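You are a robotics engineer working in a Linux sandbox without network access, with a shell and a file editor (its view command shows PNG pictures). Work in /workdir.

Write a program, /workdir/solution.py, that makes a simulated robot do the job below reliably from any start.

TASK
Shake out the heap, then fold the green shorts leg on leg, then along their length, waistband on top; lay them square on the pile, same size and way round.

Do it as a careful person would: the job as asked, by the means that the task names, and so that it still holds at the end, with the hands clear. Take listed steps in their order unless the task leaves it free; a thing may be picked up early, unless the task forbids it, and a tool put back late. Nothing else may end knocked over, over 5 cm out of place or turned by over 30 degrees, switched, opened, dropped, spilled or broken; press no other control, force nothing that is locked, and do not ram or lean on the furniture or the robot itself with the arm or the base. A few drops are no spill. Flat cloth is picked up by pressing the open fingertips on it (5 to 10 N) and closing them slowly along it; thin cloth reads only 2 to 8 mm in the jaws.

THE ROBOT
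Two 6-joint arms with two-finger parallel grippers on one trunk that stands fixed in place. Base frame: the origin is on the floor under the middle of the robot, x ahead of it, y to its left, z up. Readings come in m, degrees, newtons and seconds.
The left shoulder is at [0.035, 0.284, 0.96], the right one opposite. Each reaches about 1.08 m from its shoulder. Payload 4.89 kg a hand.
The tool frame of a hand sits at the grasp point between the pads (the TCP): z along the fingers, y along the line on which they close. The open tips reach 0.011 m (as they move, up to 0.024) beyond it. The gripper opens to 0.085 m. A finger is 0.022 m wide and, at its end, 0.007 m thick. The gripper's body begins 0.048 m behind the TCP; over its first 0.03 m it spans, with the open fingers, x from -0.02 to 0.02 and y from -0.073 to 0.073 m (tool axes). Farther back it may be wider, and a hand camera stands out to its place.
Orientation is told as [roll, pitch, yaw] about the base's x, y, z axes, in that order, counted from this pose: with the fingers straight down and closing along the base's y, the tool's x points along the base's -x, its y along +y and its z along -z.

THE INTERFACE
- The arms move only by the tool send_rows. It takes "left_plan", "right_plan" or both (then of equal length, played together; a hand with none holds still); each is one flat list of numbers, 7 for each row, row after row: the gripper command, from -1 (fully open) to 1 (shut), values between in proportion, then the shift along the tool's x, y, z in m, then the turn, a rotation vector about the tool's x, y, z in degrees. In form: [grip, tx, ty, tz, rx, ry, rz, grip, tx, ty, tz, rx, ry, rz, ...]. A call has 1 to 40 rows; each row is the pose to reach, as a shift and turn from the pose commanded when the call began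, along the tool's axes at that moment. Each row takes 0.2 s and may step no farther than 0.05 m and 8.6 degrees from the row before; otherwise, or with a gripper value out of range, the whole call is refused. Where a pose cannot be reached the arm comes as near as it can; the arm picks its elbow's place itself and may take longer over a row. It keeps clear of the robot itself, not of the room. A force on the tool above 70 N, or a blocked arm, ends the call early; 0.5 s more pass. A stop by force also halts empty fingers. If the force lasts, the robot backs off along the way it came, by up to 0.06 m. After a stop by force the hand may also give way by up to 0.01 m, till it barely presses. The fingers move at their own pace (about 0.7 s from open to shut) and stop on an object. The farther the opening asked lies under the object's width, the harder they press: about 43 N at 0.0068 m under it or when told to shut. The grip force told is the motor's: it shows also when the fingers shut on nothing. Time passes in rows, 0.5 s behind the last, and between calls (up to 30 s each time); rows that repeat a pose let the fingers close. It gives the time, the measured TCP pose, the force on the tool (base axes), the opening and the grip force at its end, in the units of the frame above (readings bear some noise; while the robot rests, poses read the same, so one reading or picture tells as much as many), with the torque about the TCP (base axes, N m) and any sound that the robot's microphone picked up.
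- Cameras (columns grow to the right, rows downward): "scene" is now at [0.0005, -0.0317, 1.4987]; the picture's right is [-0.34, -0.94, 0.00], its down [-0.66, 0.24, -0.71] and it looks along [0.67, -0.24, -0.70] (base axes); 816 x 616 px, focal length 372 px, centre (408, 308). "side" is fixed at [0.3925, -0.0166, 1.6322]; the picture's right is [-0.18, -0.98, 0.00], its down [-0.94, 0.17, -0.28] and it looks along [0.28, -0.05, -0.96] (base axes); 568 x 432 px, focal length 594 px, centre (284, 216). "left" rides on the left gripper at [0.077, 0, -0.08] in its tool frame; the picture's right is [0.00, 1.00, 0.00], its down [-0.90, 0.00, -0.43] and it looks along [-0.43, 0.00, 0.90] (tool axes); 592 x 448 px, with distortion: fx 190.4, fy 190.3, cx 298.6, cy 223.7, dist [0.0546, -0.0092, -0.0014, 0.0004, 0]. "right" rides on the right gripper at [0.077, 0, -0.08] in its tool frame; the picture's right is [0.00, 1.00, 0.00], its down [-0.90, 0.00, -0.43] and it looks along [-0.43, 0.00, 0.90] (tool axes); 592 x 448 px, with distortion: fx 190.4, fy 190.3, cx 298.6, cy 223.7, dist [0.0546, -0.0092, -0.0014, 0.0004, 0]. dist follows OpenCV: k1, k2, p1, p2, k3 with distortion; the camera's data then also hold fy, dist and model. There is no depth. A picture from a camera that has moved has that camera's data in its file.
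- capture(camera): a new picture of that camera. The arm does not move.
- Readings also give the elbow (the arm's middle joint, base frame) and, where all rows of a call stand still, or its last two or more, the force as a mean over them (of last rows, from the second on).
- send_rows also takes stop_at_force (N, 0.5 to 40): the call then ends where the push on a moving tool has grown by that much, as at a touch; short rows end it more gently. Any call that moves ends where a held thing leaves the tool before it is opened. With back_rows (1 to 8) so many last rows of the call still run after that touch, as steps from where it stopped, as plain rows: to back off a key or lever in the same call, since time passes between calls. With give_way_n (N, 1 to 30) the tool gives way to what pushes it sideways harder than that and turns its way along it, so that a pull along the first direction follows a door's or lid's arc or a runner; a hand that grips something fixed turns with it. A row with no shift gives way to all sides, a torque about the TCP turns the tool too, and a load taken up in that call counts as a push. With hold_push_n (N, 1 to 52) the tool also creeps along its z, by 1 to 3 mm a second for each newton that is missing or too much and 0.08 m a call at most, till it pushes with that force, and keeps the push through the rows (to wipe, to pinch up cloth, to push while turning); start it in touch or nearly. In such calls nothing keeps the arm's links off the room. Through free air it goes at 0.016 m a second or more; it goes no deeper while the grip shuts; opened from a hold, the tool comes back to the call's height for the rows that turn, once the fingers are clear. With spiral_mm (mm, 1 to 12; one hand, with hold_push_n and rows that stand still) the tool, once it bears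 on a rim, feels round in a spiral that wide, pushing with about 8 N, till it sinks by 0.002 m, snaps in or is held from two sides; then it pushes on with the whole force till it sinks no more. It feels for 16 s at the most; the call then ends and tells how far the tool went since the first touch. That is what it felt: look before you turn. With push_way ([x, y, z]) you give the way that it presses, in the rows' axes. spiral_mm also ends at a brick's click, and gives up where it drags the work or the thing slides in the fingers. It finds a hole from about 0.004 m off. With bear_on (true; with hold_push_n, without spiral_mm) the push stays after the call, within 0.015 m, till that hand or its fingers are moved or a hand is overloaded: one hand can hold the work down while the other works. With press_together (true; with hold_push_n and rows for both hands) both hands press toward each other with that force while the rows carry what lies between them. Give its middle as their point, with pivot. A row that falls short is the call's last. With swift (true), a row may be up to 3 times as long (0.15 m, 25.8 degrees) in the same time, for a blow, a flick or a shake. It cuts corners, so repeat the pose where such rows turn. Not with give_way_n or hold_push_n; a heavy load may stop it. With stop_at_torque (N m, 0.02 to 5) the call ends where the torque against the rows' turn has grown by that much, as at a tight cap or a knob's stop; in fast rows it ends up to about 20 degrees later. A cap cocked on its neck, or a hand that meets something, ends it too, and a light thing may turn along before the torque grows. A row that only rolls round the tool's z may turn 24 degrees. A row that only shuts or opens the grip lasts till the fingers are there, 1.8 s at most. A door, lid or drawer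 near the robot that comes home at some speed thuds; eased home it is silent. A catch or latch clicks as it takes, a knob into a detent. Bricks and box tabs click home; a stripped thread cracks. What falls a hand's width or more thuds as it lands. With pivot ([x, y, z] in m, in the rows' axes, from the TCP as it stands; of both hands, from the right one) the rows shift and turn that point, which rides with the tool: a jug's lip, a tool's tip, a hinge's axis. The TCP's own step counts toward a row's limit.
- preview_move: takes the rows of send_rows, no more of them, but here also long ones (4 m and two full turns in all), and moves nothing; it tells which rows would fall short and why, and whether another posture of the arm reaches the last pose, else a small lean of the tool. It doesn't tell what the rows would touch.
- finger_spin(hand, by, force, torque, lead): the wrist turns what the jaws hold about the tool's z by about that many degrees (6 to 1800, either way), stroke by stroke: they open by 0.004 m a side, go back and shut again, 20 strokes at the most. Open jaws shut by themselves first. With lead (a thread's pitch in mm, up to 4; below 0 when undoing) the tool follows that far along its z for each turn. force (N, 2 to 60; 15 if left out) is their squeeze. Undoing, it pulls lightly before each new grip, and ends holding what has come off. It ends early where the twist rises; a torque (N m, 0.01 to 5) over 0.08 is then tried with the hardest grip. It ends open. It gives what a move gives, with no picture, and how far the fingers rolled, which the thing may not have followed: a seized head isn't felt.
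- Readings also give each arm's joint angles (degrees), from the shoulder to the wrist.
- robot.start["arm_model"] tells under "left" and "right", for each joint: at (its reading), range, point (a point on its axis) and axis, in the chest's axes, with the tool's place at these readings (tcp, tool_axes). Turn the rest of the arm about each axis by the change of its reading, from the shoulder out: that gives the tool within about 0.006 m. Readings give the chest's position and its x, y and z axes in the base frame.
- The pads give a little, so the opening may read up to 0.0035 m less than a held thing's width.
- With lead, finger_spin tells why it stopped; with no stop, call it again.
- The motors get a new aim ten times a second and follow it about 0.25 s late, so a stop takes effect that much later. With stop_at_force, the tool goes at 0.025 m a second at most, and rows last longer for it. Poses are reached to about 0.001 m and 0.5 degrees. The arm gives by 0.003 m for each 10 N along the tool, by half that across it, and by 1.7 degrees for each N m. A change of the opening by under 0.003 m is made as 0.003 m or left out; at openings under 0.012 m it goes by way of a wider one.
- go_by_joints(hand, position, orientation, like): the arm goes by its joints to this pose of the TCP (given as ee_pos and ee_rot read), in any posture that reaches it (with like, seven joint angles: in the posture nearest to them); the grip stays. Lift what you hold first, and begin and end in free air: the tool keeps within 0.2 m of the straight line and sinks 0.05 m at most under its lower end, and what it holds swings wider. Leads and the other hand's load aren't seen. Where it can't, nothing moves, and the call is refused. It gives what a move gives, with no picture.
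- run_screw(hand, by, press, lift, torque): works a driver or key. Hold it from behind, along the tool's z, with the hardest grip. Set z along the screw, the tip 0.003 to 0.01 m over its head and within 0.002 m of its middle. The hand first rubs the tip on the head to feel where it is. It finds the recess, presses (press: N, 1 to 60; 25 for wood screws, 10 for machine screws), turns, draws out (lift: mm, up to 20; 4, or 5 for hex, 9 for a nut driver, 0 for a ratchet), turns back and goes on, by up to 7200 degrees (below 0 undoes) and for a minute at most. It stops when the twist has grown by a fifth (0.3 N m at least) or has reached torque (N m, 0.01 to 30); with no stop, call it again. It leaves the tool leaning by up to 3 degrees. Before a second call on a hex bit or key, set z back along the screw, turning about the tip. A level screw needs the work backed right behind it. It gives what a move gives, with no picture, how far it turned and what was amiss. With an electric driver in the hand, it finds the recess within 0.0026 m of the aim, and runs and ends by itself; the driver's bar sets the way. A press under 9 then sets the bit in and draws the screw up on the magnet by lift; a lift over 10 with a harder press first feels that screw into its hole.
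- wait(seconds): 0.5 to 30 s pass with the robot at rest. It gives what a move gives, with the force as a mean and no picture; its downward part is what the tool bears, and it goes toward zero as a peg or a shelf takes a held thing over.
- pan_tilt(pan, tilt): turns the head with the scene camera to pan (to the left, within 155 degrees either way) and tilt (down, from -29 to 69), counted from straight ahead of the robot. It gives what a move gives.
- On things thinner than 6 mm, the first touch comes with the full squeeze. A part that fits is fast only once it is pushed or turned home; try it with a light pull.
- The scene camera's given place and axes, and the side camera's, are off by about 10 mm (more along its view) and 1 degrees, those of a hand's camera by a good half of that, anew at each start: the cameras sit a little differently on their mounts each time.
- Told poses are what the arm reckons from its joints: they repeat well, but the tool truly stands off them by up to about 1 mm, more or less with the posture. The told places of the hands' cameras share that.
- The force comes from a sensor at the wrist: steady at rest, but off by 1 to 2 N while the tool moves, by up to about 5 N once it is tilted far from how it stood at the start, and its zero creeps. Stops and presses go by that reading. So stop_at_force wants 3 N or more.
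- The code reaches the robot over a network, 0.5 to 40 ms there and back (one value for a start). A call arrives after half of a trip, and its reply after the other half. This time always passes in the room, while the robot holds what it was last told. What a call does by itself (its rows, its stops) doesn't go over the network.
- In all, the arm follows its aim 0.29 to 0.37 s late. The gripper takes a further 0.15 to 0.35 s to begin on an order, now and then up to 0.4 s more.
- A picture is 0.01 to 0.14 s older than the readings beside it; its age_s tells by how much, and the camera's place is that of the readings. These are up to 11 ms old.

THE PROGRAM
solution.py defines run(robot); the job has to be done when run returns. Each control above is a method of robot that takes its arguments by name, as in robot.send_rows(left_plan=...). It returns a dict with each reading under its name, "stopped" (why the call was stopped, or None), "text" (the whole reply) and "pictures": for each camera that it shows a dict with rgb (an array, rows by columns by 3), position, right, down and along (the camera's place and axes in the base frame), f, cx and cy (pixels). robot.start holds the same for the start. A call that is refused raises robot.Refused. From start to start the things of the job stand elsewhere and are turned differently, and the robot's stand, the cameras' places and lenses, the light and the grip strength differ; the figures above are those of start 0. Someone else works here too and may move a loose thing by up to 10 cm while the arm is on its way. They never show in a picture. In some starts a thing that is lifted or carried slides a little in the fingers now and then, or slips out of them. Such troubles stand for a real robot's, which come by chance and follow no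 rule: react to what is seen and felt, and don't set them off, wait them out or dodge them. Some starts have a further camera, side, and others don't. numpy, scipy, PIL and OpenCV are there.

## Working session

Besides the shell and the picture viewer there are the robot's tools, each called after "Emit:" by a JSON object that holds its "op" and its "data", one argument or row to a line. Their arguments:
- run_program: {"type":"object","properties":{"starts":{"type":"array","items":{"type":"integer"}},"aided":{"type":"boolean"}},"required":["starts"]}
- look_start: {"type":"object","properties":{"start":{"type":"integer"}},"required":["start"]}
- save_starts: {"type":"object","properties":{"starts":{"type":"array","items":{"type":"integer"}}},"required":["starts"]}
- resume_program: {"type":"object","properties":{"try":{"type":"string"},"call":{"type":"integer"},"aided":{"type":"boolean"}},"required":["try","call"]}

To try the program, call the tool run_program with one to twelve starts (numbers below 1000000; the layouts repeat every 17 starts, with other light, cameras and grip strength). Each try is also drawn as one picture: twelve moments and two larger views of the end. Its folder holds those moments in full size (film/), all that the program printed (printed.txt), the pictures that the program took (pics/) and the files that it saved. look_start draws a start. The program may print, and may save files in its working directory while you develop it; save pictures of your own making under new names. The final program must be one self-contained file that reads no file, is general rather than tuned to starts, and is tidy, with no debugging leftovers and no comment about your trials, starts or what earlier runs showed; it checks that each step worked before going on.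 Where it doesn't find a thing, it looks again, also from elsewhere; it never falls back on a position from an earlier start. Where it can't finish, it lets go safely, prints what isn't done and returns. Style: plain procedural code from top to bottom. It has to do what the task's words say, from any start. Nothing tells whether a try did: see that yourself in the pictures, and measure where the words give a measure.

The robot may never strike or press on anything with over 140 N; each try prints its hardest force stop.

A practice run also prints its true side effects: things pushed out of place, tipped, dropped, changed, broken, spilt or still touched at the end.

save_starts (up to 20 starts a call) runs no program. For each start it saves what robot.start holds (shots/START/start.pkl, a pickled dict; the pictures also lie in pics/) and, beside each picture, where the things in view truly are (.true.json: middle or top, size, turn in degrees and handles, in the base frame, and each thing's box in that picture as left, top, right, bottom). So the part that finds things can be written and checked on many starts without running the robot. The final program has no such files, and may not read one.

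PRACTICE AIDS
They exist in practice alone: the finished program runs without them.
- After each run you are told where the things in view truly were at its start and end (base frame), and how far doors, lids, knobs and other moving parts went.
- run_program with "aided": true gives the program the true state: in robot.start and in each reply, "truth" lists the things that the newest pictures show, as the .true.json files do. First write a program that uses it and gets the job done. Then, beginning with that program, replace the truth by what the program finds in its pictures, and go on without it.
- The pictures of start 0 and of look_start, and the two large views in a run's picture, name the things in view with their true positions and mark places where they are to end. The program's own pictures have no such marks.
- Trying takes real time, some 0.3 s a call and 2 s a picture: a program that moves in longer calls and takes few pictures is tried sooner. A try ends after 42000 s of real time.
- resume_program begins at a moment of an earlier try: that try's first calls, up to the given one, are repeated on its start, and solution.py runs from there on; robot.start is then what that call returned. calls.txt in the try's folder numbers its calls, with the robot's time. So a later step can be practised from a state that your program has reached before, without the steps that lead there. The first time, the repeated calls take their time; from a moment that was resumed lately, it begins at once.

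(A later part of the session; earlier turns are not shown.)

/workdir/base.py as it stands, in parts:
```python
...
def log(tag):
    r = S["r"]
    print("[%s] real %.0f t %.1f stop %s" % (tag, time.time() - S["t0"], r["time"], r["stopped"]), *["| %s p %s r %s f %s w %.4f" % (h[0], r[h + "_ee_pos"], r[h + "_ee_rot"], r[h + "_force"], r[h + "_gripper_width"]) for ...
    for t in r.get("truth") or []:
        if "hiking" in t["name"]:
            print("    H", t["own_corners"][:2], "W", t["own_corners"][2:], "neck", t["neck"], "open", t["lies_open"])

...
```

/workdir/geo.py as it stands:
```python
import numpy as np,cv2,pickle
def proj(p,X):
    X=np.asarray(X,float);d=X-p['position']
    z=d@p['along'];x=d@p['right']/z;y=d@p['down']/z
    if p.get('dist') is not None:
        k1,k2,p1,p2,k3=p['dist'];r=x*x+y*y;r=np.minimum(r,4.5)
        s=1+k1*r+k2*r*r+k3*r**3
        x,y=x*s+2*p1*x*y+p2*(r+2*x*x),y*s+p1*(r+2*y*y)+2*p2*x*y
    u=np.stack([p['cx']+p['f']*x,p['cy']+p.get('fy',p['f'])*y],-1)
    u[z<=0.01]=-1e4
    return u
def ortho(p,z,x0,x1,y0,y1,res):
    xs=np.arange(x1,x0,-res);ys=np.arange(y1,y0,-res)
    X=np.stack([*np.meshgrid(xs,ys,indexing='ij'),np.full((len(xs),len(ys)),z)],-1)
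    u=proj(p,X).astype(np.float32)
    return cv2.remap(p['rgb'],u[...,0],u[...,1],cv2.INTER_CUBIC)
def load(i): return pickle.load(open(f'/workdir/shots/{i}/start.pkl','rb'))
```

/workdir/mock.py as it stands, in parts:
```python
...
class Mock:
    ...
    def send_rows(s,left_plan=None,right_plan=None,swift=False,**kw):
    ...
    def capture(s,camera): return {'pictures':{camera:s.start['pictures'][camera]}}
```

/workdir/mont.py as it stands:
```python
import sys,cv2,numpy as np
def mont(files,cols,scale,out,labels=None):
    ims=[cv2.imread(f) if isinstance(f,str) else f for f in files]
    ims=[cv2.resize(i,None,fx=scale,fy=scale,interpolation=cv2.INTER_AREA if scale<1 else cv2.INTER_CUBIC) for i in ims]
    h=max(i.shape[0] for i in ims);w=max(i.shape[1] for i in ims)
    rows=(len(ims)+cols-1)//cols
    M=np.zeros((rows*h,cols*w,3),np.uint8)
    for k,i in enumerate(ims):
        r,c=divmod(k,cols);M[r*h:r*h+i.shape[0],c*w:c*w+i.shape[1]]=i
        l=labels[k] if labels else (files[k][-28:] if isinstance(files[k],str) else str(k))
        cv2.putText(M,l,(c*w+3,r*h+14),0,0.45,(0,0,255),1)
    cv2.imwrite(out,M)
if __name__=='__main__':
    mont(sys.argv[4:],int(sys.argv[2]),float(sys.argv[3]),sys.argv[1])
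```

View /workdir/tmp/a.png

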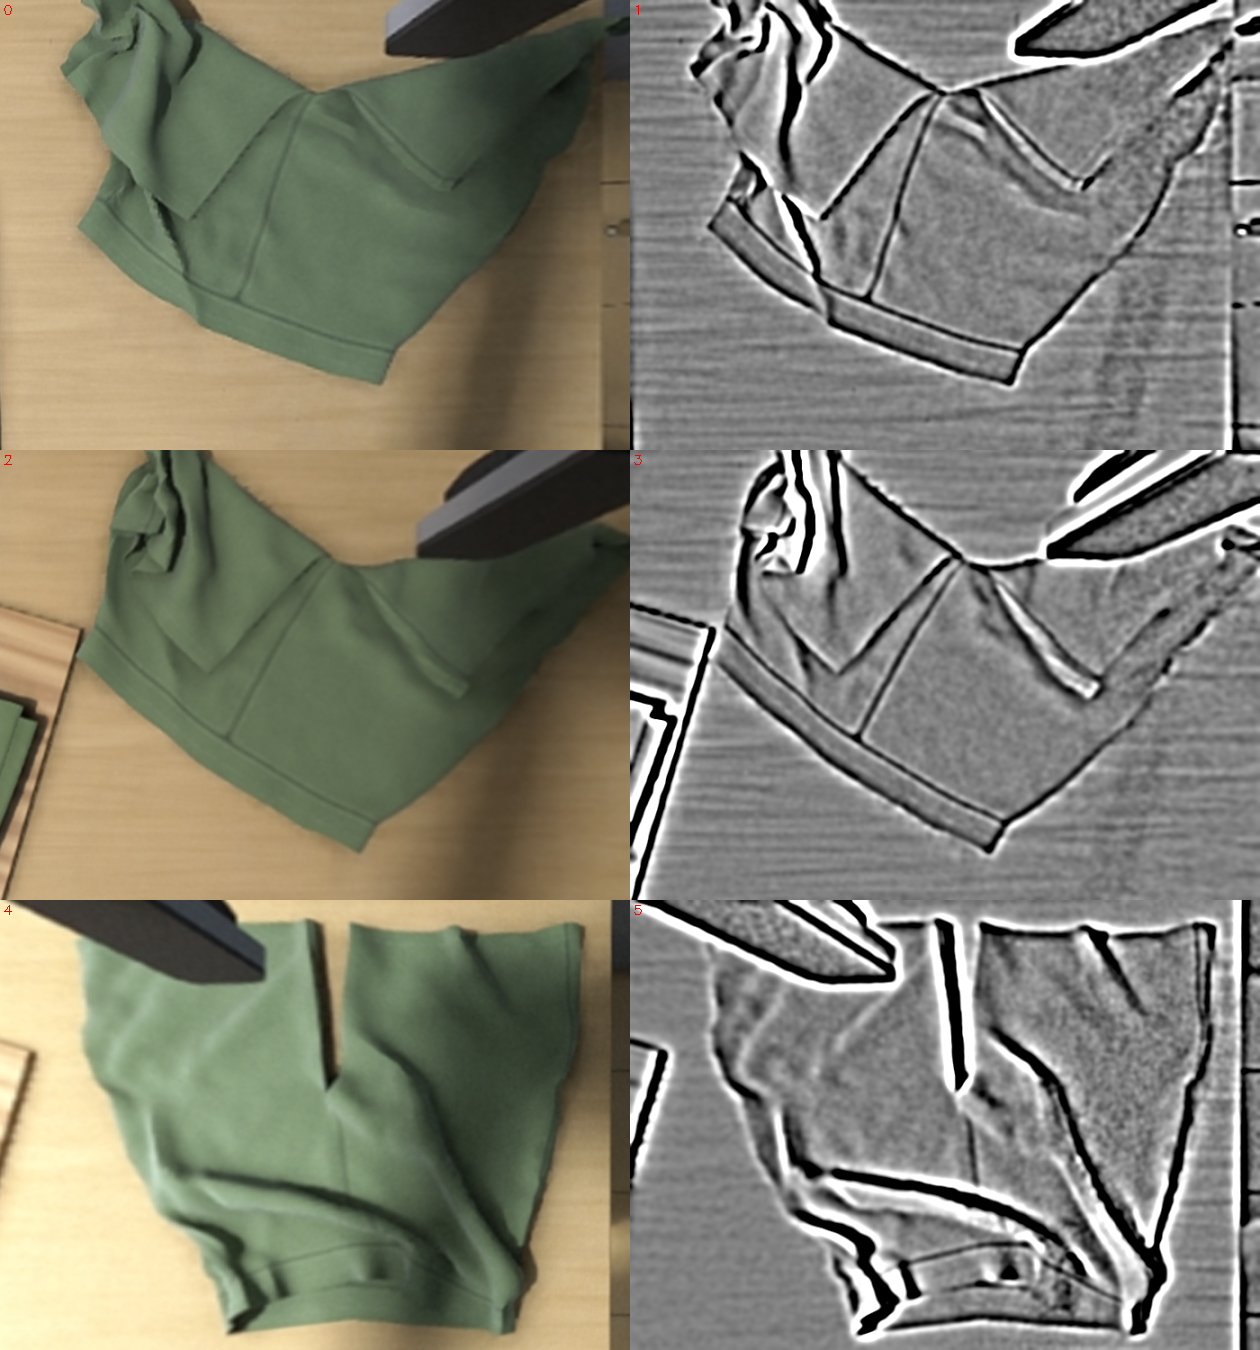

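```bash
cd /workdir; mkdir -p src; python3 -c "
import pickle;s=pickle.load(open('shots/0/start.pkl','rb'));m=s['arm_model']['left'];print(type(m));print([ (j['at'],j['range']) for j in m['joints']] if 'joints' in m else m)" | cut -c1-600
cat > src/a_core.py <<'E'
"""Shakes out a heap of green shorts, folds them twice and lays them on their pile."""
import re
import pickle, time  #dev

import cv2
import numpy as np
from scipy.spatial import cKDTree
from scipy.spatial.transform import Rotation

# The cut of the shorts in m: half widths, and lengths counted from the top of the waistband.
WAIST, HIP, HEM = 0.195, 0.283, 0.305
BAND, RISE, LENGTH = 0.034, 0.275, 0.475
# A folded pair, seen from above: u from the second fold to the waistband, v to the left.
PACK = np.array([[0, 0], [0, -0.285], [0.05, -0.31], [0.205, -0.317], [0.205, -0.225], [0.278, -0.195], [0.278, 0]])
PILE_HEIGHT = 0.04

HANDS = ("left", "right")
SIDE = {"left": 1.0, "right": -1.0}
OTHER = {"left": "right", "right": "left"}
BASE = {h: np.array([0.06, 0.42 * SIDE[h]]) for h in HANDS}
DOWN = np.diag([-1.0, 1.0, -1.0])
OPEN = 0.085
S = {}


class Trouble(Exception):
    """A step did not work."""


# ---------------------------------------------------------------- plane geometry

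def unit(v):
    return np.asarray(v, float) / max(np.linalg.norm(v), 1e-9)


def heading(v):
    return np.degrees(np.arctan2(v[1], v[0]))


def way(angle):
    return np.array([np.cos(np.radians(angle)), np.sin(np.radians(angle))])


def wrap(angle, about=0.0, period=360.0):
    return (angle - about + period / 2) % period - period / 2 + about


def to_base(frame, uv):
    """A frame is (x, y, angle); u runs along its angle and v to the left of that."""
    return frame[:2] + np.asarray(uv, float) @ np.array([way(frame[2]), way(frame[2] + 90)])


def to_frame(frame, xy):
    return (np.asarray(xy, float) - frame[:2]) @ np.array([way(frame[2]), way(frame[2] + 90)]).T


def resample(polygon, step):
    ring = np.vstack([polygon, polygon[:1]])
    arc = np.r_[0, np.cumsum(np.linalg.norm(np.diff(ring, axis=0), axis=1))]
    marks = np.arange(0, arc[-1], step)
    return np.c_[np.interp(marks, arc, ring[:, 0]), np.interp(marks, arc, ring[:, 1])]


def area(polygon):
    x, y = polygon.T
    return 0.5 * (x @ np.roll(y, -1) - y @ np.roll(x, -1))


# ---------------------------------------------------------------- arms
# A pose is [x, y, z, yaw, lean_x, lean_y]; the lean (degrees) tells where the fingers point.

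def axes(pose):
    lean = Rotation.from_rotvec([pose[5], -pose[4], 0], degrees=True)
    return (lean * Rotation.from_euler("z", pose[3], degrees=True)).as_matrix() @ DOWN


def bearing(h, xy):
    return heading(np.asarray(xy[:2]) - [0.06, 0.3 * SIDE[h]])


def pose_of(h):
    p = np.array(S["reading"][h + "_ee_pos"], float)
    R = Rotation.from_euler("xyz", S["reading"][h + "_ee_rot"], degrees=True).as_matrix() @ DOWN
    lean = unit(R[:2, 2]) * np.degrees(np.arccos(np.clip(-R[2, 2], -1, 1)))
    upright = Rotation.from_rotvec([-lean[1], lean[0], 0], degrees=True).as_matrix() @ R
    return np.r_[p, wrap(heading(upright[:, 1]) - 90, bearing(h, p)), lean]


def posture(h, pose):
    """How much room the arm has left in this pose (m), and its wrist points and elbow."""
    mirror = np.array([1.0, SIDE[h], 1.0])
    shoulder = np.array([0.06, 0.42, 0.96])
    R = axes(pose)
    x, z = R[:, 0] * mirror, R[:, 2] * mirror
    outer = pose[:3] * mirror - 0.242 * z - shoulder
    radius = max(np.hypot(outer[0], outer[1]), 0.13)
    turn = np.arctan2(outer[1], outer[0]) + np.arcsin(0.127 / radius)
    normal = np.array([np.sin(turn), -np.cos(turn), 0.0])
    link = unit(np.cross(normal, z))
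    middle = outer - 0.1 * link
    inner = middle - 0.127 * normal
    span = np.linalg.norm(inner)
    elbow = 0.52 * inner + np.cross(normal, inner / span) * np.sqrt(max(0.425 ** 2 - (0.52 * span) ** 2, 0))
    bend = np.degrees(np.arccos(np.clip(z @ normal, -1, 1)))
    roll = np.degrees(np.arctan2(np.cross(-link, x) @ z, -link @ x))
    room = min(0.8 - span, radius - 0.3, (65 - abs(bend - 90)) / 200, (160 - abs(roll)) / 200)
    return room, (np.array([outer, middle, inner, elbow]) + shoulder) * mirror


def arm_balls(h, pose):
    """Centres and radii of balls that fill the hand and the forearm."""
    outer, middle, inner, elbow = posture(h, pose)[1]
    hand = np.array([[0, 0, 0], [0, 0.04, -0.055], [0, -0.04, -0.055], [0.08, 0, -0.085], [0, 0, -0.11], [0, 0, -0.17]])
    centres = np.vstack([pose[:3] + hand @ axes(pose).T, outer, middle, np.linspace(inner, elbow, 6)])
    return centres, np.r_[0.03, 0.035, 0.035, 0.035, 0.05, 0.05, 0.07, 0.07, 0.07, np.full(5, 0.055)]


def arm_gap(poses):
    (a, ra), (b, rb) = (arm_balls(h, poses[h]) for h in HANDS)
    return (np.linalg.norm(a[:, None] - b, axis=2) - ra[:, None] - rb).min()


def reachable(h, xy, height, yaw, lean=(0, 0), along=None, most=70):
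    """The pose at this height over the table, leaned as much more as the arm needs to get there."""
    along = way(bearing(h, xy)) if along is None else along
    tries = [np.r_[xy, S["table"] + height, yaw, np.add(lean, extra * along)]
             for extra in sorted(range(-most, most + 1, 5), key=abs)]
    for pose in tries:
        if posture(h, pose)[0] > 0:
            return pose
    return max(tries, key=lambda pose: posture(h, pose)[0])


def width(h):
    return S["reading"][h + "_gripper_width"]


def check_hold():
    empty = [h for h in S["holding"] if width(h) < 0.0008]
    S["holding"] -= set(empty)
    if empty:
        raise Trouble("the %s hand has no cloth" % empty[0])


def play(paths, **options):
    """Sends paths, lists of (pose, opening) by hand. Returns whether a wanted touch ended them."""
    count = len(next(iter(paths.values())))
    done = 0
    while done < count:
        plans = {}
        for h, path in paths.items():
            now = pose_of(h)
            R = axes(now)
            rows = [[1 - 2 * opening / OPEN, *(R.T @ (pose[:3] - now[:3])),
                     *Rotation.from_matrix(R.T @ axes(pose)).as_rotvec(degrees=True)]
                    for pose, opening in path[done:done + 40]]
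            plans[h + "_plan"] = np.ravel(rows).tolist()
            S["opening"][h] = path[-1][1]
        try:
            S["reading"] = S["robot"].send_rows(**plans, **options)
        except S["robot"].Refused as why:
            raise Trouble("a move was refused: %s" % why)
        stop = S["reading"]["stopped"]
        if stop: log("stop " + stop)  #dev
        check_hold()
        if not stop:
            done += 40
        elif "left the tool" in stop:
            rest = [{h: paths[h][k][0] for h in paths} for k in range(done + int(re.search(r"\d+", stop).group()) - 1, count)]
            lead = steps({h: pose_of(h) for h in paths}, rest[0], 0.045, 8)
            paths = {h: [(row[h], paths[h][-1][1]) for row in lead + rest[1:]] for h in paths}
            count, done = len(lead) + len(rest) - 1, 0
            if count == 1:
                break
        elif "stop_at_force" in options:
            return True
        else:
            raise Trouble(stop)
    return False


def steps(start, end, step, turn):
    """Rows from one set of poses to another, none longer than step (m) or turn (degrees)."""
    count = 1
    for h in start:
        marks = Rotation.from_matrix([axes(pose) for pose in np.linspace(start[h], end[h], 7)])
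        angle = 6 * np.degrees((marks[:-1].inv() * marks[1:]).magnitude().max())
        count = max(count, np.linalg.norm(end[h][:3] - start[h][:3]) / step, angle / turn)
    count = int(np.ceil(count - 1e-6))
    return [{h: start[h] + (end[h] - start[h]) * k / count for h in start} for k in range(1, count + 1)]


def go(*stations, step=0.046, opening=None, **options):
    """Moves through stations, poses by hand, unless the arms would meet on the way."""
    now = {h: pose_of(h) for h in HANDS}
    least_gap = min(arm_gap(now) - 0.005, 0.0)
    rows = []
    for station in stations:
        end = {h: np.array(station.get(h, now[h]), float) for h in HANDS}
        for h in HANDS:
            end[h][3] = wrap(end[h][3], bearing(h, end[h]))
        rows += steps(now, end, step, 8)
        now = end
    if min(arm_gap(row) for row in rows) < least_gap:
        raise Trouble("the arms would meet")
    moving = [h for h in HANDS if any(h in station for station in stations)]
    opening = {**S["opening"], **(opening or {})}
    return play({h: [(row[h], opening[h]) for row in rows] for h in moving}, **options)


def shifted(hands, shift):
    return {h: pose_of(h) + np.r_[shift, 0, 0, 0] for h in hands}


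def set_jaws(hands, opening):
    S["holding"] -= set(hands)
    play({h: [(pose_of(h), opening)] for h in hands})


def parked(h):
    y = SIDE[h] * max(SIDE[h] * S["work"][1] + 0.45, 0.25)
    return reachable(h, np.array([0.52, y]), 0.36, -45 * SIDE[h])


def tip_length(opening):
    """How far the fingertips reach beyond the grasp point."""
    return 0.011 + 0.0575 * (np.sqrt(1 - (0.6436 - (OPEN - opening) / 0.115) ** 2) - 0.7654)


# ---------------------------------------------------------------- pictures

def project(picture, points):
    d = np.asarray(points, float) - picture["position"]
    depth = d @ picture["along"]
    x, y = (d @ picture[k] / np.maximum(depth, 1e-3) for k in ("right", "down"))
    if picture.get("dist") is not None:
        k1, k2, p1, p2, k3 = picture["dist"]
        r = np.minimum(x * x + y * y, 4.5)
        gain = 1 + k1 * r + k2 * r ** 2 + k3 * r ** 3
        x, y = x * gain + 2 * p1 * x * y + p2 * (r + 2 * x * x), y * gain + p1 * (r + 2 * y * y) + 2 * p2 * x * y
    pixels = np.stack([picture["cx"] + picture["f"] * x, picture["cy"] + picture.get("fy", picture["f"]) * y], -1)
    return np.where((depth > 0.01)[..., None], np.clip(pixels, -1e4, 1e4), -1e4)


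def take(camera):
    picture = S["robot"].capture(camera=camera)["pictures"][camera]
    keep(picture, camera)  #dev
    return analyse(picture, camera)


def analyse(picture, camera):
    """Adds the brightness, the green cloth (judged against the wood) and what the fingers leave free."""
    rgb = cv2.GaussianBlur(picture["rgb"].astype(np.float32), (0, 0), 0.8) + 4
    over_red, over_blue = np.log(rgb[..., 1] / rgb[..., 0]), np.log(rgb[..., 1] / rgb[..., 2])
    if camera not in S["wood"]:
        wood = (over_blue - over_red > 0.3) & (over_red < 0) & (rgb.mean(-1) > 70)
        if wood.sum() > 2000:
            S["wood"][camera] = np.median(over_red[wood]), np.median(over_blue[wood])
    red, blue = S["wood"].get(camera, (-0.16, 0.37))
    a, b = over_red - red, over_blue - blue
    green = ((a > 0.15) & (b > -0.25) & (a + b > 0.04)).astype(np.uint8)
    free = np.ones(green.shape, np.float32)
    if camera in HANDS:
        free[int(picture["cy"]) + 16:] = 0
    return dict(picture, free=free, light=np.log(picture["rgb"].mean(-1, dtype=np.float32) + 4),
                green=cv2.morphologyEx(green, cv2.MORPH_OPEN, np.ones((2, 2), np.uint8)).astype(np.float32))


def sample(picture, layer, xy, z):
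    """A layer of the picture at a grid of places on a level plane."""
    pixels = project(picture, np.concatenate([xy, np.full(xy.shape[:2] + (1,), z)], -1)).astype(np.float32)
    return cv2.remap(picture[layer], pixels[..., 0], pixels[..., 1], cv2.INTER_LINEAR)


def grid(centre, half, step, angle=0.0):
    marks = np.arange(-half, half, step)
    return to_base(np.r_[centre, angle], np.stack(np.meshgrid(marks, marks, indexing="ij"), -1))


def without_pile(picture):
    """The picture with the pile taken out of its green."""
    rim = to_base(S["pile"], PACK + 0.015 * np.sign(PACK - PACK.mean(0)))
    rim = resample(rim, 0.04)
    box = np.vstack([np.c_[rim, np.full(len(rim), S["table"] + z)] for z in (0.005, PILE_HEIGHT + 0.005)])
    pixels = project(picture, box)
    pixels = pixels[np.abs(pixels).max(1) < 5000].astype(np.int32)
    green = picture["green"].copy()
    if len(pixels) > 2:
        cv2.fillConvexPoly(green, cv2.convexHull(pixels), 0)
    return dict(picture, green=green)


def outlines(picture, centre, z, half=0.55, step=0.0025):
    """The outlines (counter-clockwise, a point every 4 mm) of the green things on a plane, largest first."""
    xy = grid(centre, half, step)
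    mask = ((sample(picture, "green", xy, z) > 0.5) & (sample(picture, "free", xy, z) > 0.5)).astype(np.uint8)
    mask = cv2.morphologyEx(mask, cv2.MORPH_CLOSE, np.ones((3, 3), np.uint8))
    mask = cv2.morphologyEx(mask, cv2.MORPH_OPEN, np.ones((3, 3), np.uint8))
    found = []
    for contour in cv2.findContours(mask, cv2.RETR_EXTERNAL, cv2.CHAIN_APPROX_NONE)[0]:
        ring = xy[contour[:, 0, 1], contour[:, 0, 0]]
        if abs(area(ring)) > 0.003:
            ring = sum(np.roll(ring, k, 0) for k in (-1, 0, 1)) / 3
            found.append(resample(ring if area(ring) > 0 else ring[::-1], 0.004))
    return sorted(found, key=area, reverse=True)


def match(outline, shape, angles):
    """The frame in which the shape lies best on the outline, and the distance left between them."""
    points = resample(shape, 0.005)
    tree, own_tree = cKDTree(outline), cKDTree(points)
    fits = []
    for angle in angles:
        frame = np.r_[outline.mean(0) - to_base(np.array([0, 0, angle]), points.mean(0)), angle]
        for _ in range(30):
            placed = to_base(frame, points)
            distance, index = tree.query(placed)
            weight = 1 / np.maximum(distance, 0.004)
            middle, aim = np.average(placed, 0, weight), np.average(outline[index], 0, weight)
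            m = ((placed - middle) * weight[:, None]).T @ (outline[index] - aim)
            turn = np.degrees(np.arctan2(m[0, 1] - m[1, 0], m[0, 0] + m[1, 1]))
            frame = np.r_[to_base(np.r_[aim, turn], frame[:2] - middle), frame[2] + turn]
        error = np.r_[distance, own_tree.query(to_frame(frame, outline))[0]]
        fits.append((np.sqrt(np.mean(error ** 2)), np.r_[frame[:2], wrap(frame[2])]))
    error, frame = min(fits, key=lambda fit: fit[0])
    return frame, error
E
cat > src/b_survey.py <<'E'


# ---------------------------------------------------------------- the table, the pile and the heap

def cloth_level(pictures):
    """The height at which the green things of different pictures fall on each other."""
    xy = grid([0.7, 0.15], 0.8, 0.01)
    levels = np.arange(0.5, 1.0, 0.01)
    scores = []
    for z in levels:
        green = [sample(p, "green", xy, z) * sample(p, "free", xy, z) for p in pictures]
        free = [sample(p, "free", xy, z) for p in pictures]
        pairs = [(i, k) for i in range(len(pictures)) for k in range(i)]
        both = sum((green[i] * green[k]).sum() for i, k in pairs)
        either = sum((np.maximum(green[i], green[k]) * free[i] * free[k]).sum() for i, k in pairs)
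        scores.append(both / (either + 50))
    return levels[np.argmax(scores)]


def find_things(pictures, z):
    """The frame of the pile and the middle of the heap; None for what is not seen."""
    things = [ring for p in pictures for ring in outlines(p, [0.7, 0.15], z, 0.9, 0.004) if 0.02 < area(ring) < 0.2]
    fits = [match(ring, PACK, range(0, 360, 45)) for ring in things]
    if not fits or min(error for _, error in fits) > 0.012:
        return None, None
    pile = min(fits, key=lambda fit: fit[1])[0]
    middle = to_base(pile, PACK.mean(0))
    others = np.array([ring.mean(0) for ring in things if np.linalg.norm(ring.mean(0) - middle) > 0.22])
    if not len(others):
        return pile, None
    votes = np.linalg.norm(others[:, None] - others, axis=2) < 0.12
    return pile, others[votes[np.argmax(votes.sum(1))]].mean(0)


def pile_distance(xy):
    """How far places lie outside the pile and the board under it."""
    low, high = PACK.min(0) - 0.02, PACK.max(0) + 0.02
    beyond = np.abs(to_frame(S["pile"], xy) - (low + high) / 2) - (high - low) / 2
    return np.linalg.norm(np.maximum(beyond, 0), axis=-1) + np.minimum(beyond.max(-1), 0)


def find_edges(pictures, heap):
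    """The table's edges, as (outward normal, offset): the first long straight lines around the heap."""
    step = 0.005
    maps = []
    for p in pictures:
        xy = grid(heap, 0.75, step)
        light = cv2.GaussianBlur(sample(p, "light", xy, S["table"]), (0, 0), 0.8)
        light -= cv2.GaussianBlur(light, (0, 0), 3)
        bare = (sample(p, "free", xy, S["table"]) > 0.99) & (sample(p, "green", xy, S["table"]) < 0.01)
        bare = cv2.erode((bare & (pile_distance(xy) > 0.02)).astype(np.uint8), np.ones((13, 13), np.uint8))
        maps.append((np.stack(np.gradient(light), -1)[bare > 0], xy[bare > 0] - heap))

    def lines(angle, reach):
        shares = []
        for slope, place in maps:
            across, along = place @ way(angle), place @ way(angle + 90)
            near = (np.abs(along) < reach) & (across > 0) & (across < 0.7)
            bins = (across[near] / step).astype(int)
            count = np.bincount(bins, minlength=140)
            total = np.bincount(bins, np.clip(slope[near] @ way(angle), -0.03, 0.03), minlength=140)
            share = cv2.dilate(np.abs(total)[:, None] / np.maximum(count, 40)[:, None] / 0.03, np.ones((7, 1)))[:, 0]
            shares.append(np.where(count > 25, share, np.nan))
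        return np.array(shares)

    angles = np.arange(0, 90, 1.0)
    angle = angles[np.argmax([sum(np.nansum(lines(a + k, 0.5) ** 2) for k in (0, 90, 180, 270)) for a in angles])]
    edges = []
    for outward in angle + np.arange(0, 360, 90):
        shares = lines(outward, 0.25)
        votes = np.nansum(shares, 0) / np.maximum(np.isfinite(shares).sum(0), 1.5)
        strong = np.nonzero(votes > 0.4)[0]
        strong = strong[strong * step > 0.08]
        if len(strong):
            peak = votes[strong[0]:strong[0] + 9]
            offset = (strong[0] + np.mean(np.nonzero(peak > 0.9 * peak.max())[0]) + 0.5) * step
            edges.append((way(outward), heap @ way(outward) + offset))
    return edges


def edge_distance(xy):
    """How far places lie inside the table's edges."""
    return np.min([offset - xy @ normal for normal, offset in S["edges"]] + [np.ones(xy.shape[:-1])], 0)
E
cat > tmp/ts.py <<'E'
import sys;sys.path.insert(0,'/workdir')
import pickle,glob,time
exec(open('src/a_core.py').read()+open('src/b_survey.py').read())
from geo import ortho
from mont import mont
ims=[]
for d in sorted(glob.glob('runs/00[67]_start*')):
    t0=time.time()
    S.clear();S['wood']={}
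    raw=[pickle.load(open(glob.glob(d+'/snap_0%d_*'%k)[0],'rb')) for k in (1,2,3)]
    ps=[analyse(p,c) for p,c in zip(raw,('left','right','scene'))]
    z=cloth_level(ps); pile,heap=find_things(ps,z)
    S['table']=.74;S['pile']=pile
    tr=[t for p in raw for t in p['truth'] if 'folded' in t['name'] and t['centre'][2]>.77]
    c=to_base(pile,[.139,-.1585])
    S['edges']=E=find_edges(ps,heap)
    print(d[5:],round(z,2),(c-tr[0]['centre'][:2]).round(3) if tr else '',round(pile[2]-tr[0]['yaw']-90,1) if tr else '',heap.round(2),[(round(heading(n)),round(o,2)) for n,o in E],round(time.time()-t0,1))
    b=(0.1,1.35,-0.65,1.0);res=.005
    im=ortho(raw[0],.74,*b,res)[...,::-1].copy()
    px=lambda q:(int((b[3]-q[1])/res),int((b[1]-q[0])/res))
    for n,o in E: cv2.line(im,px(n*o+2*n[::-1]*[1,-1]),px(n*o-2*n[::-1]*[1,-1]),(0,0,255),1)
    cv2.polylines(im,[np.array([px(q) for q in to_base(pile,PACK)])],True,(255,0,0))
    ims.append(im)
mont(ims,6,1,'tmp/a.png')
E
python3 tmp/ts.py
```

```text
<class 'dict'>
{'at': [10.28, 18.33, 0.0, 82.19, 100.49, 90.02, 10.29], 'range': [[-170.0, 170.0], [-95.0, 112.0], [0.0, 0.0], [2.0, 164.0], [-66.0, 273.0], [-170.0, 170.0], [-175.0, 175.0]], 'point': [[0.06, 0.42, 0.0], [0.0354, 0.2842, 0.0], [0.0354, 0.2842, 0.0], [0.1903, 0.3892, 0.4034], [0.5695, 0.3204, 0.3318], [0.5468, 0.1955, 0.3318], [0.6452, 0.1777, 0.2318]], 'axis': [[0.0, 0.0, -1.0], [0.1785, 0.9839, 0.0], [0.0, 0.0, 0.0], [0.1785, 0.9839, 0.0], [-0.1785, -0.9839, 0.0], [0.9839, -0.1785, -0.0006], [0.0006, -0.0004, 1.0]], 'slides': [False, False, False, False, False, False, False], 'tcp': [0.6451
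006_start0 0.74   [ 0.71 -0.08] [(0, np.float64(1.17)), (180, np.float64(-0.4)), (-90, np.float64(0.26))] 1.6
006_start1 0.76   [ 0.76 -0.01] [(0, np.float64(1.28)), (180, np.float64(-0.47)), (-90, np.float64(0.16))] 1.6
006_start11 0.76   [ 0.51 -0.08] [(0, np.float64(1.1)), (180, np.float64(-0.31)), (-90, np.float64(0.26))] 1.6
006_start15 0.78   [0.53 0.04] [(0, np.float64(1.14)), (180, np.float64(-0.32)), (-90, np.float64(0.12))] 1.5
006_start2 0.77 [0.005 0.001] -0.3 [ 0.76 -0.06] [(0, np.float64(1.31)), (180, np.float64(-0.51)), (-90, np.float64(0.31))] 1.5
006_start3 0.75 [0.005 0.008] -1.4 [ 0.69 -0.06] [(0, np.float64(1.22)), (180, np.float64(-0.46)), (-90, np.float64(0.3))] 1.5
006_start4 0.77   [ 0.5 -0.1] [(180, np.float64(-0.31)), (-90, np.float64(0.32))] 1.6
006_start5 0.76   [ 0.67 -0.02] [(0, np.float64(1.24)), (180, np.float64(-0.46)), (-90, np.float64(0.13))] 1.6
006_start6 0.77   [0.69 0.02] [(-179, np.float64(-0.45)), (-89, np.float64(0.12))] 1.6
006_start7 0.75 [0.003 0.007] -1.9 [0.69 0.03] [(0, np.float64(1.22)), (180, np.float64(-0.45)), (-90, np.float64(0.1))] 1.7
006_start8 0.77   [ 0.7  -0.05] [(0, np.float64(1.26)), (180, np.float64(-0.46)), (-90, np.float64(0.32))] 1.4
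006_start9 0.75 [0.003 0.006] -1.4 [ 0.68 -0.03] [(0, np.float64(1.23)), (180, np.float64(-0.46)), (-90, np.float64(0.27))] 1.4
007_start19 0.78   [ 0.78 -0.05] [(0, np.float64(1.39)), (180, np.float64(-0.54)), (-90, np.float64(0.31))] 1.4
007_start27 0.77   [ 0.45 -0.31] [(90, np.float64(0.01)), (180, np.float64(-0.27)), (-90, np.float64(0.45))] 1.3
007_start29 0.77   [ 0.56 -0.07] [(135, np.float64(-0.21)), (-135, np.float64(-0.13)), (-45, np.float64(1.03))] 1.3
007_start30 0.79   [0.58 0.2 ] [(0, np.float64(1.09)), (180, np.float64(-0.27)), (-90, np.float64(-0.0))] 1.3
007_start31 0.73   [0.79 0.12] [(0, np.float64(1.34)), (180, np.float64(-0.56)), (-90, np.float64(0.17))] 1.5
007_start33 0.73   [0.77 0.08] [(0, np.float64(1.32)), (180, np.float64(-0.56)), (-90, np.float64(0.17))] 1.5
```

View /workdir/tmp/a.png

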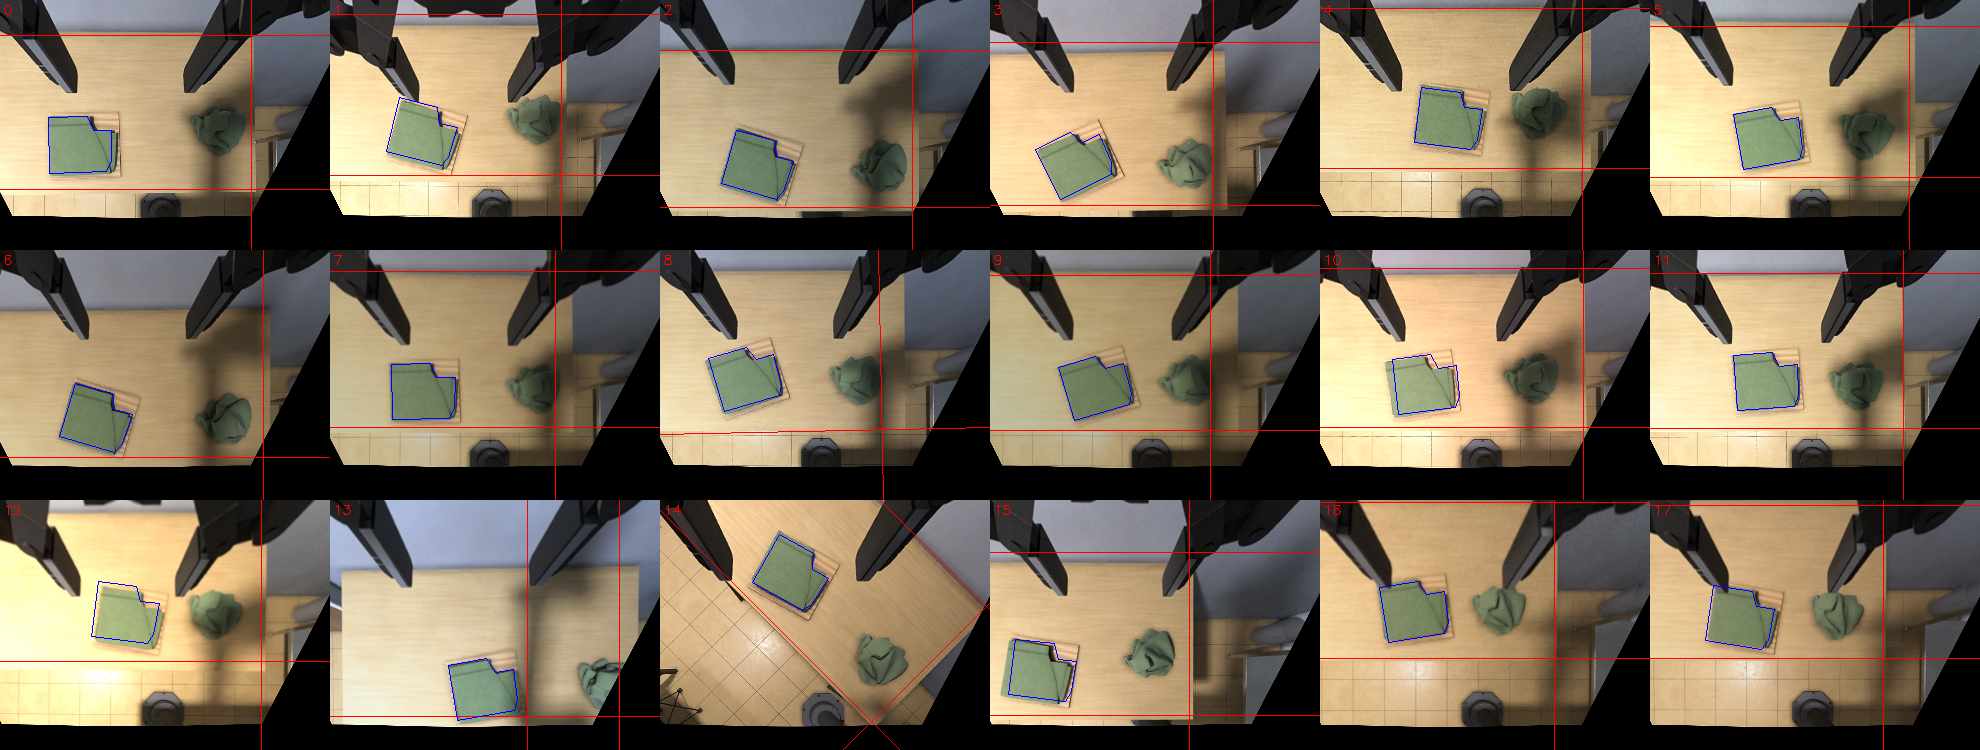

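```bash
cd /workdir; python3 - <<'E'
s=open('src/b_survey.py').read()
a=s.index('def find_edges');b=s.index('def edge_distance')
s=s[:a]+'''def find_edges(pictures, heap):
    """The table's edges, as (outward normal, offset): the first long sharp lines around the heap and the pile."""
    step, bins = 0.005, 150
    xy = grid(heap, bins * step, step)
    maps = []
    for p in pictures:
        light = sample(p, "light", xy, S["table"])
        fine, coarse = (np.stack(np.gradient(cv2.GaussianBlur(light, (0, 0), blur)), -1) for blur in (0.7, 3.5))
        strength = np.linalg.norm(fine, axis=-1)
        sharp = (strength > 0.012) & (strength > 1.8 * np.linalg.norm(coarse, axis=-1))
        bare = (sample(p, "free", xy, S["table"]) > 0.99) & (sample(p, "green", xy, S["table"]) < 0.01)
        bare = cv2.erode((bare & (pile_distance(xy) > 0)).astype(np.uint8), np.ones((9, 9), np.uint8)) > 0
        maps.append(((fine * (sharp / (strength + 1e-9))[..., None])[bare], xy[bare] - heap))

    def lines(angle):
        shares = []
        for normal, place in maps:
            across = place @ way(angle)
            near = (np.abs(place @ way(angle + 90)) < 0.35) & (across > 0) & (across < bins * step)
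            index, facing = (across[near] / step).astype(int), normal[near] @ way(angle)
            count = np.bincount(index, minlength=bins)
            total = np.bincount(index, np.where(np.abs(facing) > 0.94, facing, 0), minlength=bins)
            shares.append(np.where(count > 40, np.abs(total) / np.maximum(count, 60), np.nan))
        return np.array(shares)

    angles = np.arange(0, 90, 1.0)
    angle = angles[np.argmax([sum(np.nansum(lines(a + k) ** 2) for k in (0, 90, 180, 270)) for a in angles])]
    edges = []
    for outward in angle + np.arange(0, 360, 90):
        shares = lines(outward)
        spread = cv2.dilate(np.nan_to_num(shares), np.ones((1, 7)))
        votes = spread.sum(0) / np.maximum(np.isfinite(shares).sum(0), 1.2)
        offsets = heap @ way(outward) + (np.arange(bins) + 0.5) * step
        inside = max(heap @ way(outward) + 0.08, (to_base(S["pile"], PACK) @ way(outward)).max())
        strong = np.nonzero((votes > 0.45) & (offsets > inside))[0]
        if len(strong):
            near = slice(strong[0], strong[0] + 8)
            edges.append((way(outward), np.average(offsets[near], weights=np.nansum(shares[:, near] ** 2, 0) + 1e-6)))
    return edges


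'''+s[b:]
open('src/b_survey.py','w').write(s)
E
sed -i 's/round(o,2)/float(round(o,2))/' tmp/ts.py; python3 tmp/ts.py | sed 's/\[[^(]*\] *\[(/[(/'
```

```text
006_start0 0.74   [(1, 1.17), (-179, -0.38), (-89, 0.29)] 1.4
006_start1 0.76   [(0, 1.28), (180, -0.46), (-90, 0.18)] 1.5
006_start11 0.76   [(0, 1.1), (180, -0.27), (-90, 0.28)] 1.5
006_start15 0.78   [(0, 0.8), (180, -0.26), (-90, 0.15)] 1.5
006_start2 0.77 [(0, 1.31), (180, -0.5), (-90, 0.32)] 1.5
006_start3 0.75 [(0, 1.23), (180, -0.45), (-90, 0.32)] 1.5
006_start4 0.77   [(180, -0.26), (-90, 0.33)] 1.5
006_start5 0.76   [(0, 1.24), (180, -0.45), (-90, 0.23)] 1.5
006_start6 0.77   [(0, 1.29), (180, -0.43), (-90, 0.23)] 1.4
006_start7 0.75 [(0, 1.22), (180, -0.44), (-90, 0.23)] 1.6
006_start8 0.77   [(0, 1.26), (180, -0.45), (-90, 0.34)] 1.4
006_start9 0.75 [(0, 1.24), (180, -0.44), (-90, 0.28)] 1.6
007_start19 0.78   [(0, 1.4), (180, -0.51), (-90, 0.32)] 1.7
007_start27 0.77   [(-90, 0.48)] 1.4
007_start29 0.77   [(135, -0.2), (-135, -0.12), (-45, 0.87)] 1.5
007_start30 0.79   [(0, 1.1), (180, -0.22), (-90, 0.01)] 1.5
007_start31 0.73   [(180, -0.55), (-90, 0.19)] 1.5
007_start33 0.73   [(0, 1.33), (180, -0.56), (-90, 0.18)] 1.6
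```

View /workdir/tmp/a.png

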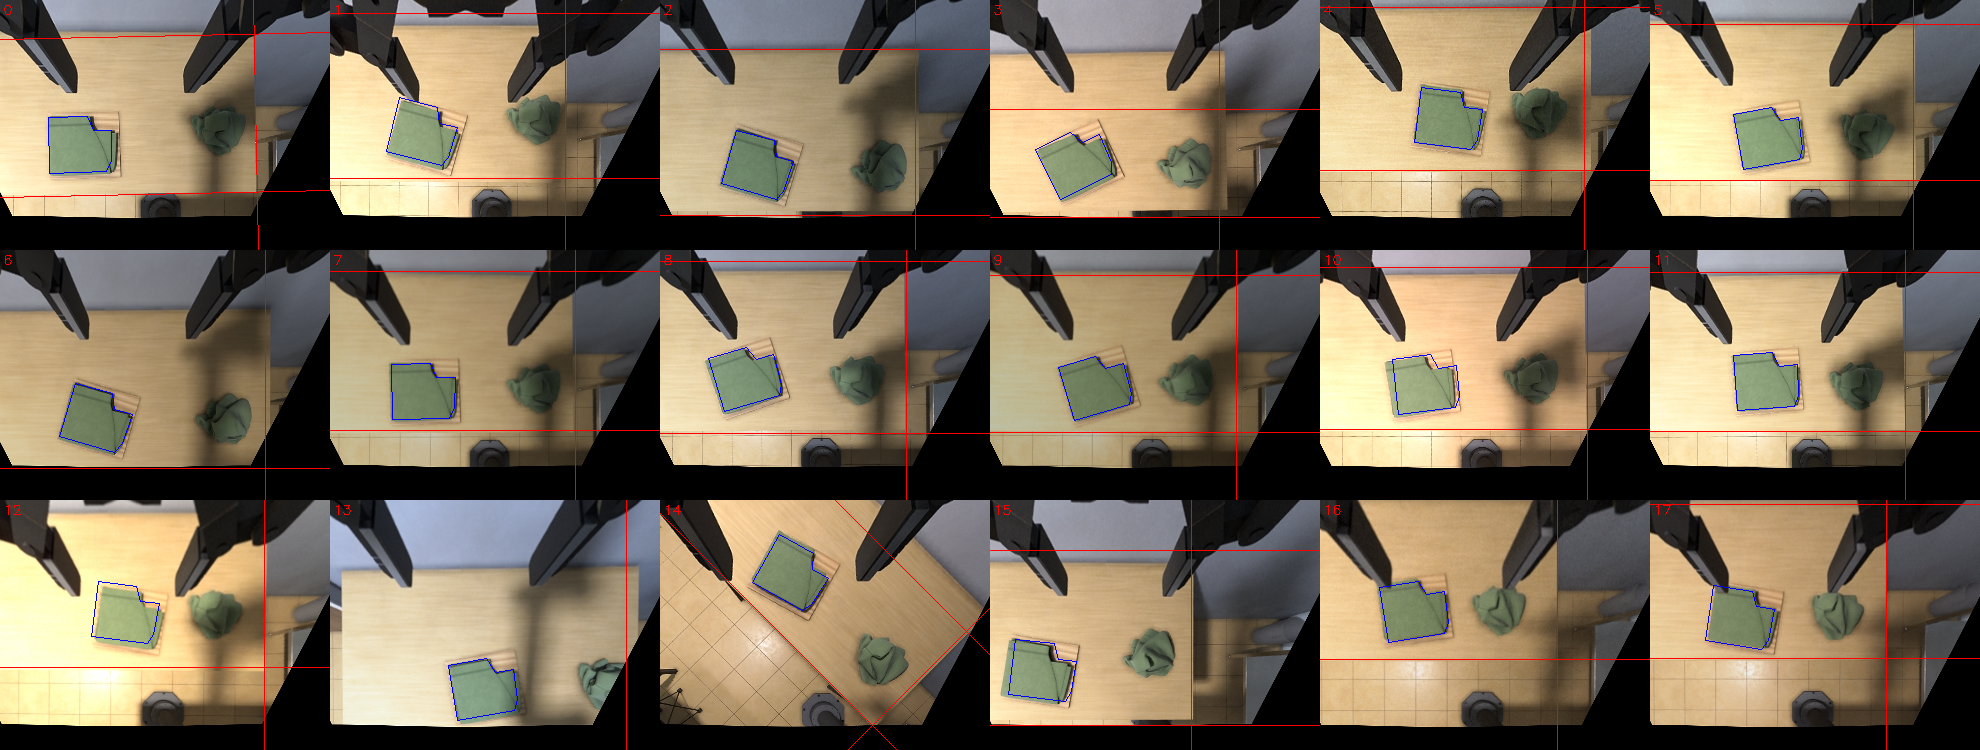

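```bash
cd /workdir; python3 - <<'E'
s=open('src/b_survey.py').read()
s=s.replace('''        light = sample(p, "light", xy, S["table"])
        fine, coarse = (np.stack(np.gradient(cv2.GaussianBlur(light, (0, 0), blur)), -1) for blur in (0.7, 3.5))
        strength = np.linalg.norm(fine, axis=-1)
        sharp = (strength > 0.012) & (strength > 1.8 * np.linalg.norm(coarse, axis=-1))
''','''        fine, coarse, tint = (np.stack(np.gradient(cv2.GaussianBlur(sample(p, layer, xy, S["table"]), (0, 0), blur)), -1)
                              for layer, blur in (("light", 0.7), ("light", 3.5), ("warmth", 1.0)))
        fine *= (np.linalg.norm(fine, axis=-1) > np.maximum(0.022, 1.8 * np.linalg.norm(coarse, axis=-1)))[..., None]
        slope = np.where(np.linalg.norm(tint, axis=-1, keepdims=True) > 0.05, tint, fine)
        normal = slope / (np.linalg.norm(slope, axis=-1, keepdims=True) + 1e-9)
''').replace('''maps.append(((fine * (sharp / (strength + 1e-9))[..., None])[bare], xy[bare] - heap))''','''maps.append((normal[bare], xy[bare] - heap))''').replace("np.abs(facing) > 0.94","np.abs(facing) > 0.9")
open('src/b_survey.py','w').write(s)
s=open('src/a_core.py').read()
s=s.replace('''    return dict(picture, free=free, light=''','''    return dict(picture, free=free, warmth=over_blue - over_red, light=''')
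open('src/a_core.py','w').write(s)
E
python3 tmp/ts.py | sed 's/\[[^(]*\] *\[(/[(/'
```

```text
006_start0 0.74   [(1, 1.17), (-179, -0.16), (-89, 0.29)] 1.5
006_start1 0.76   [(0, 1.27), (180, -0.19), (-90, 0.18)] 1.5
006_start11 0.76   [(0, 1.09), (180, -0.27), (-90, 0.28)] 1.4
006_start15 0.78   [(0, 1.14), (180, -0.3), (-90, 0.15)] 1.6
006_start2 0.77 [(0, 1.31), (180, -0.45), (-90, 0.32)] 1.6
006_start3 0.75 [(0, 1.22), (180, -0.43), (-90, 0.32)] 1.6
006_start4 0.77   [(0, 1.06), (180, -0.19), (-90, 0.33)] 1.6
006_start5 0.76   [(0, 1.24), (180, -0.43), (-90, 0.23)] 1.6
006_start6 0.77   [(0, 1.26), (180, -0.42), (-90, 0.23)] 1.5
006_start7 0.75 [(0, 1.22), (180, -0.43), (-90, 0.23)] 1.6
006_start8 0.77   [(0, 1.26), (180, -0.43), (-90, 0.34)] 1.6
006_start9 0.75 [(0, 1.23), (180, -0.43), (-90, 0.28)] 1.6
007_start19 0.78   [(0, 1.39), (180, -0.51), (-90, 0.32)] 1.7
007_start27 0.77   [(0, 0.99), (-90, 0.48)] 1.3
007_start29 0.77   [(135, -0.2), (-135, -0.11), (-45, 1.03)] 1.5
007_start30 0.79   [(0, 1.09), (180, -0.23), (-90, 0.01)] 1.4
007_start31 0.73   [(0, 1.34), (180, -0.53), (-90, 0.19)] 1.6
007_start33 0.73   [(0, 1.32), (180, -0.52), (-90, 0.18)] 1.5
```

```bash
cd /workdir; python3 - <<'E'
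s=open('src/b_survey.py').read()
s=s.replace('''        fine *= (np.linalg.norm(fine, axis=-1) > np.maximum(0.022, 1.8 * np.linalg.norm(coarse, axis=-1)))[..., None]
        slope = np.where(np.linalg.norm(tint, axis=-1, keepdims=True) > 0.05, tint, fine)
        normal = slope / (np.linalg.norm(slope, axis=-1, keepdims=True) + 1e-9)
''','''        fine *= (np.linalg.norm(fine, axis=-1) > 1.6 * np.linalg.norm(coarse, axis=-1))[..., None]
        slope = np.where(np.linalg.norm(tint, axis=-1, keepdims=True) > 0.05, -tint, fine)
''').replace("maps.append((normal[bare]","maps.append((slope[bare]").replace("for normal, place in maps:","for slope, place in maps:")
s=s.replace('''            index, facing = (across[near] / step).astype(int), normal[near] @ way(angle)
''','''            index, rise = (across[near] / step).astype(int), slope[near] @ way(angle)
            weight = np.clip(np.abs(rise) / 0.025, 0, 1) * (np.abs(rise) > 2 * np.abs(slope[near] @ way(angle + 90)))
''').replace("np.where(np.abs(facing) > 0.9, facing, 0)","np.sign(rise) * weight")
s=s.replace('''        votes = spread.sum(0) / np.maximum(np.isfinite(shares).sum(0), 1.2)
''','''        votes = (spread.max(0) + spread.sum(0) / np.maximum(np.isfinite(shares).sum(0), 2)) / 2
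''').replace("(votes > 0.45)","(votes > 0.5)")
s=s.replace('''            near = slice(strong[0], strong[0] + 8)
            edges.append((way(outward), np.average(offsets[near], weights=np.nansum(shares[:, near] ** 2, 0) + 1e-6)))''','''            edges.append((way(outward), offsets[strong[0]] + 3 * step))''')
open('src/b_survey.py','w').write(s)
E
python3 tmp/ts.py | sed 's/\[[^(]*\] *\[(/[(/'
```

```text
006_start0 0.74   [(0, 1.17), (180, -0.39), (-90, 0.26)] 2.0
006_start1 0.76   [(0, 1.27), (180, -0.47), (-90, 0.17)] 1.9
006_start11 0.76   [(0, 1.09), (180, -0.29), (-90, 0.27)] 1.8
006_start15 0.78   [(0, 1.13), (180, -0.32), (-90, 0.12)] 1.7
006_start2 0.77 [(0, 1.3), (180, -0.51), (-90, 0.32)] 1.9
006_start3 0.75 [(0, 1.21), (180, -0.46), (-90, 0.32)] 1.7
006_start4 0.77   [(0, 1.05), (180, -0.26), (-90, 0.32)] 1.8
006_start5 0.76   [(0, 1.23), (180, -0.46), (-90, 0.37)] 1.8
006_start6 0.77   [(0, 1.26), (180, -0.45), (-90, 0.11)] 1.8
006_start7 0.75 [(0, 1.21), (180, -0.45), (-90, 0.42)] 1.9
006_start8 0.77   [(0, 1.25), (180, -0.46), (-90, 0.33)] 1.8
006_start9 0.75 [(0, 1.22), (180, -0.45), (-90, 0.28)] 1.8
007_start19 0.78   [(0, 1.38), (180, -0.54), (-90, 0.32)] 1.6
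007_start27 0.77   [(-91, 0.48), (-1, 1.0)] 1.7
007_start29 0.77   [(135, -0.21), (-135, -0.12), (-45, 1.02)] 1.8
007_start30 0.79   [(0, 1.08), (180, -0.27), (-90, 0.01)] 1.7
007_start31 0.73   [(0, 1.33), (180, -0.56), (-90, 0.17)] 1.8
007_start33 0.73   [(0, 1.31), (180, -0.56), (-90, 0.18)] 1.8
```

```bash
cd /workdir; sed -i 's/> 0.05, -tint, fine/> 0.05, tint, fine/; s/heap @ way(outward) + 0.08/heap @ way(outward) + 0.12/' src/b_survey.py; python3 tmp/ts.py | sed 's/\[[^(]*\] *\[(/[(/'
```

```text
006_start0 0.74   [(1, 1.16), (-179, -0.17), (-89, 0.28)] 1.8
006_start1 0.76   [(0, 1.27), (180, -0.44), (-90, 0.17)] 1.8
006_start11 0.76   [(1, 1.09), (-179, -0.18), (-89, 0.28)] 1.9
006_start15 0.78   [(0, 1.13), (180, -0.32), (-90, 0.12)] 1.7
006_start2 0.77 [(0, 1.3), (180, -0.49), (-90, 0.32)] 1.6
006_start3 0.75 [(0, 1.21), (180, -0.44), (-90, 0.3)] 1.7
006_start4 0.77   [(0, 1.05), (180, -0.2), (-90, 0.32)] 1.6
006_start5 0.76   [(0, 1.23), (180, -0.43), (-90, 0.23)] 1.8
006_start6 0.77   [(0, 1.26), (180, -0.45), (-90, 0.12)] 1.7
006_start7 0.75 [(0, 1.21), (180, -0.44), (-90, 0.21)] 1.8
006_start8 0.77   [(0, 1.25), (180, -0.46), (-90, 0.33)] 1.8
006_start9 0.75 [(0, 1.22), (180, -0.43), (-90, 0.27)] 1.8
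007_start19 0.78   [(0, 1.38), (180, -0.54), (-90, 0.32)] 1.7
007_start27 0.77   [(-90, 0.45)] 1.7
007_start29 0.77   [(135, -0.21), (-135, -0.13), (-45, 1.02)] 1.6
007_start30 0.79   [(0, 1.08), (180, -0.25), (-90, 0.0)] 1.8
007_start31 0.73   [(0, 1.33), (180, -0.56), (-90, 0.17)] 1.6
007_start33 0.73   [(0, 1.31), (180, -0.55), (-90, 0.18)] 1.8
```

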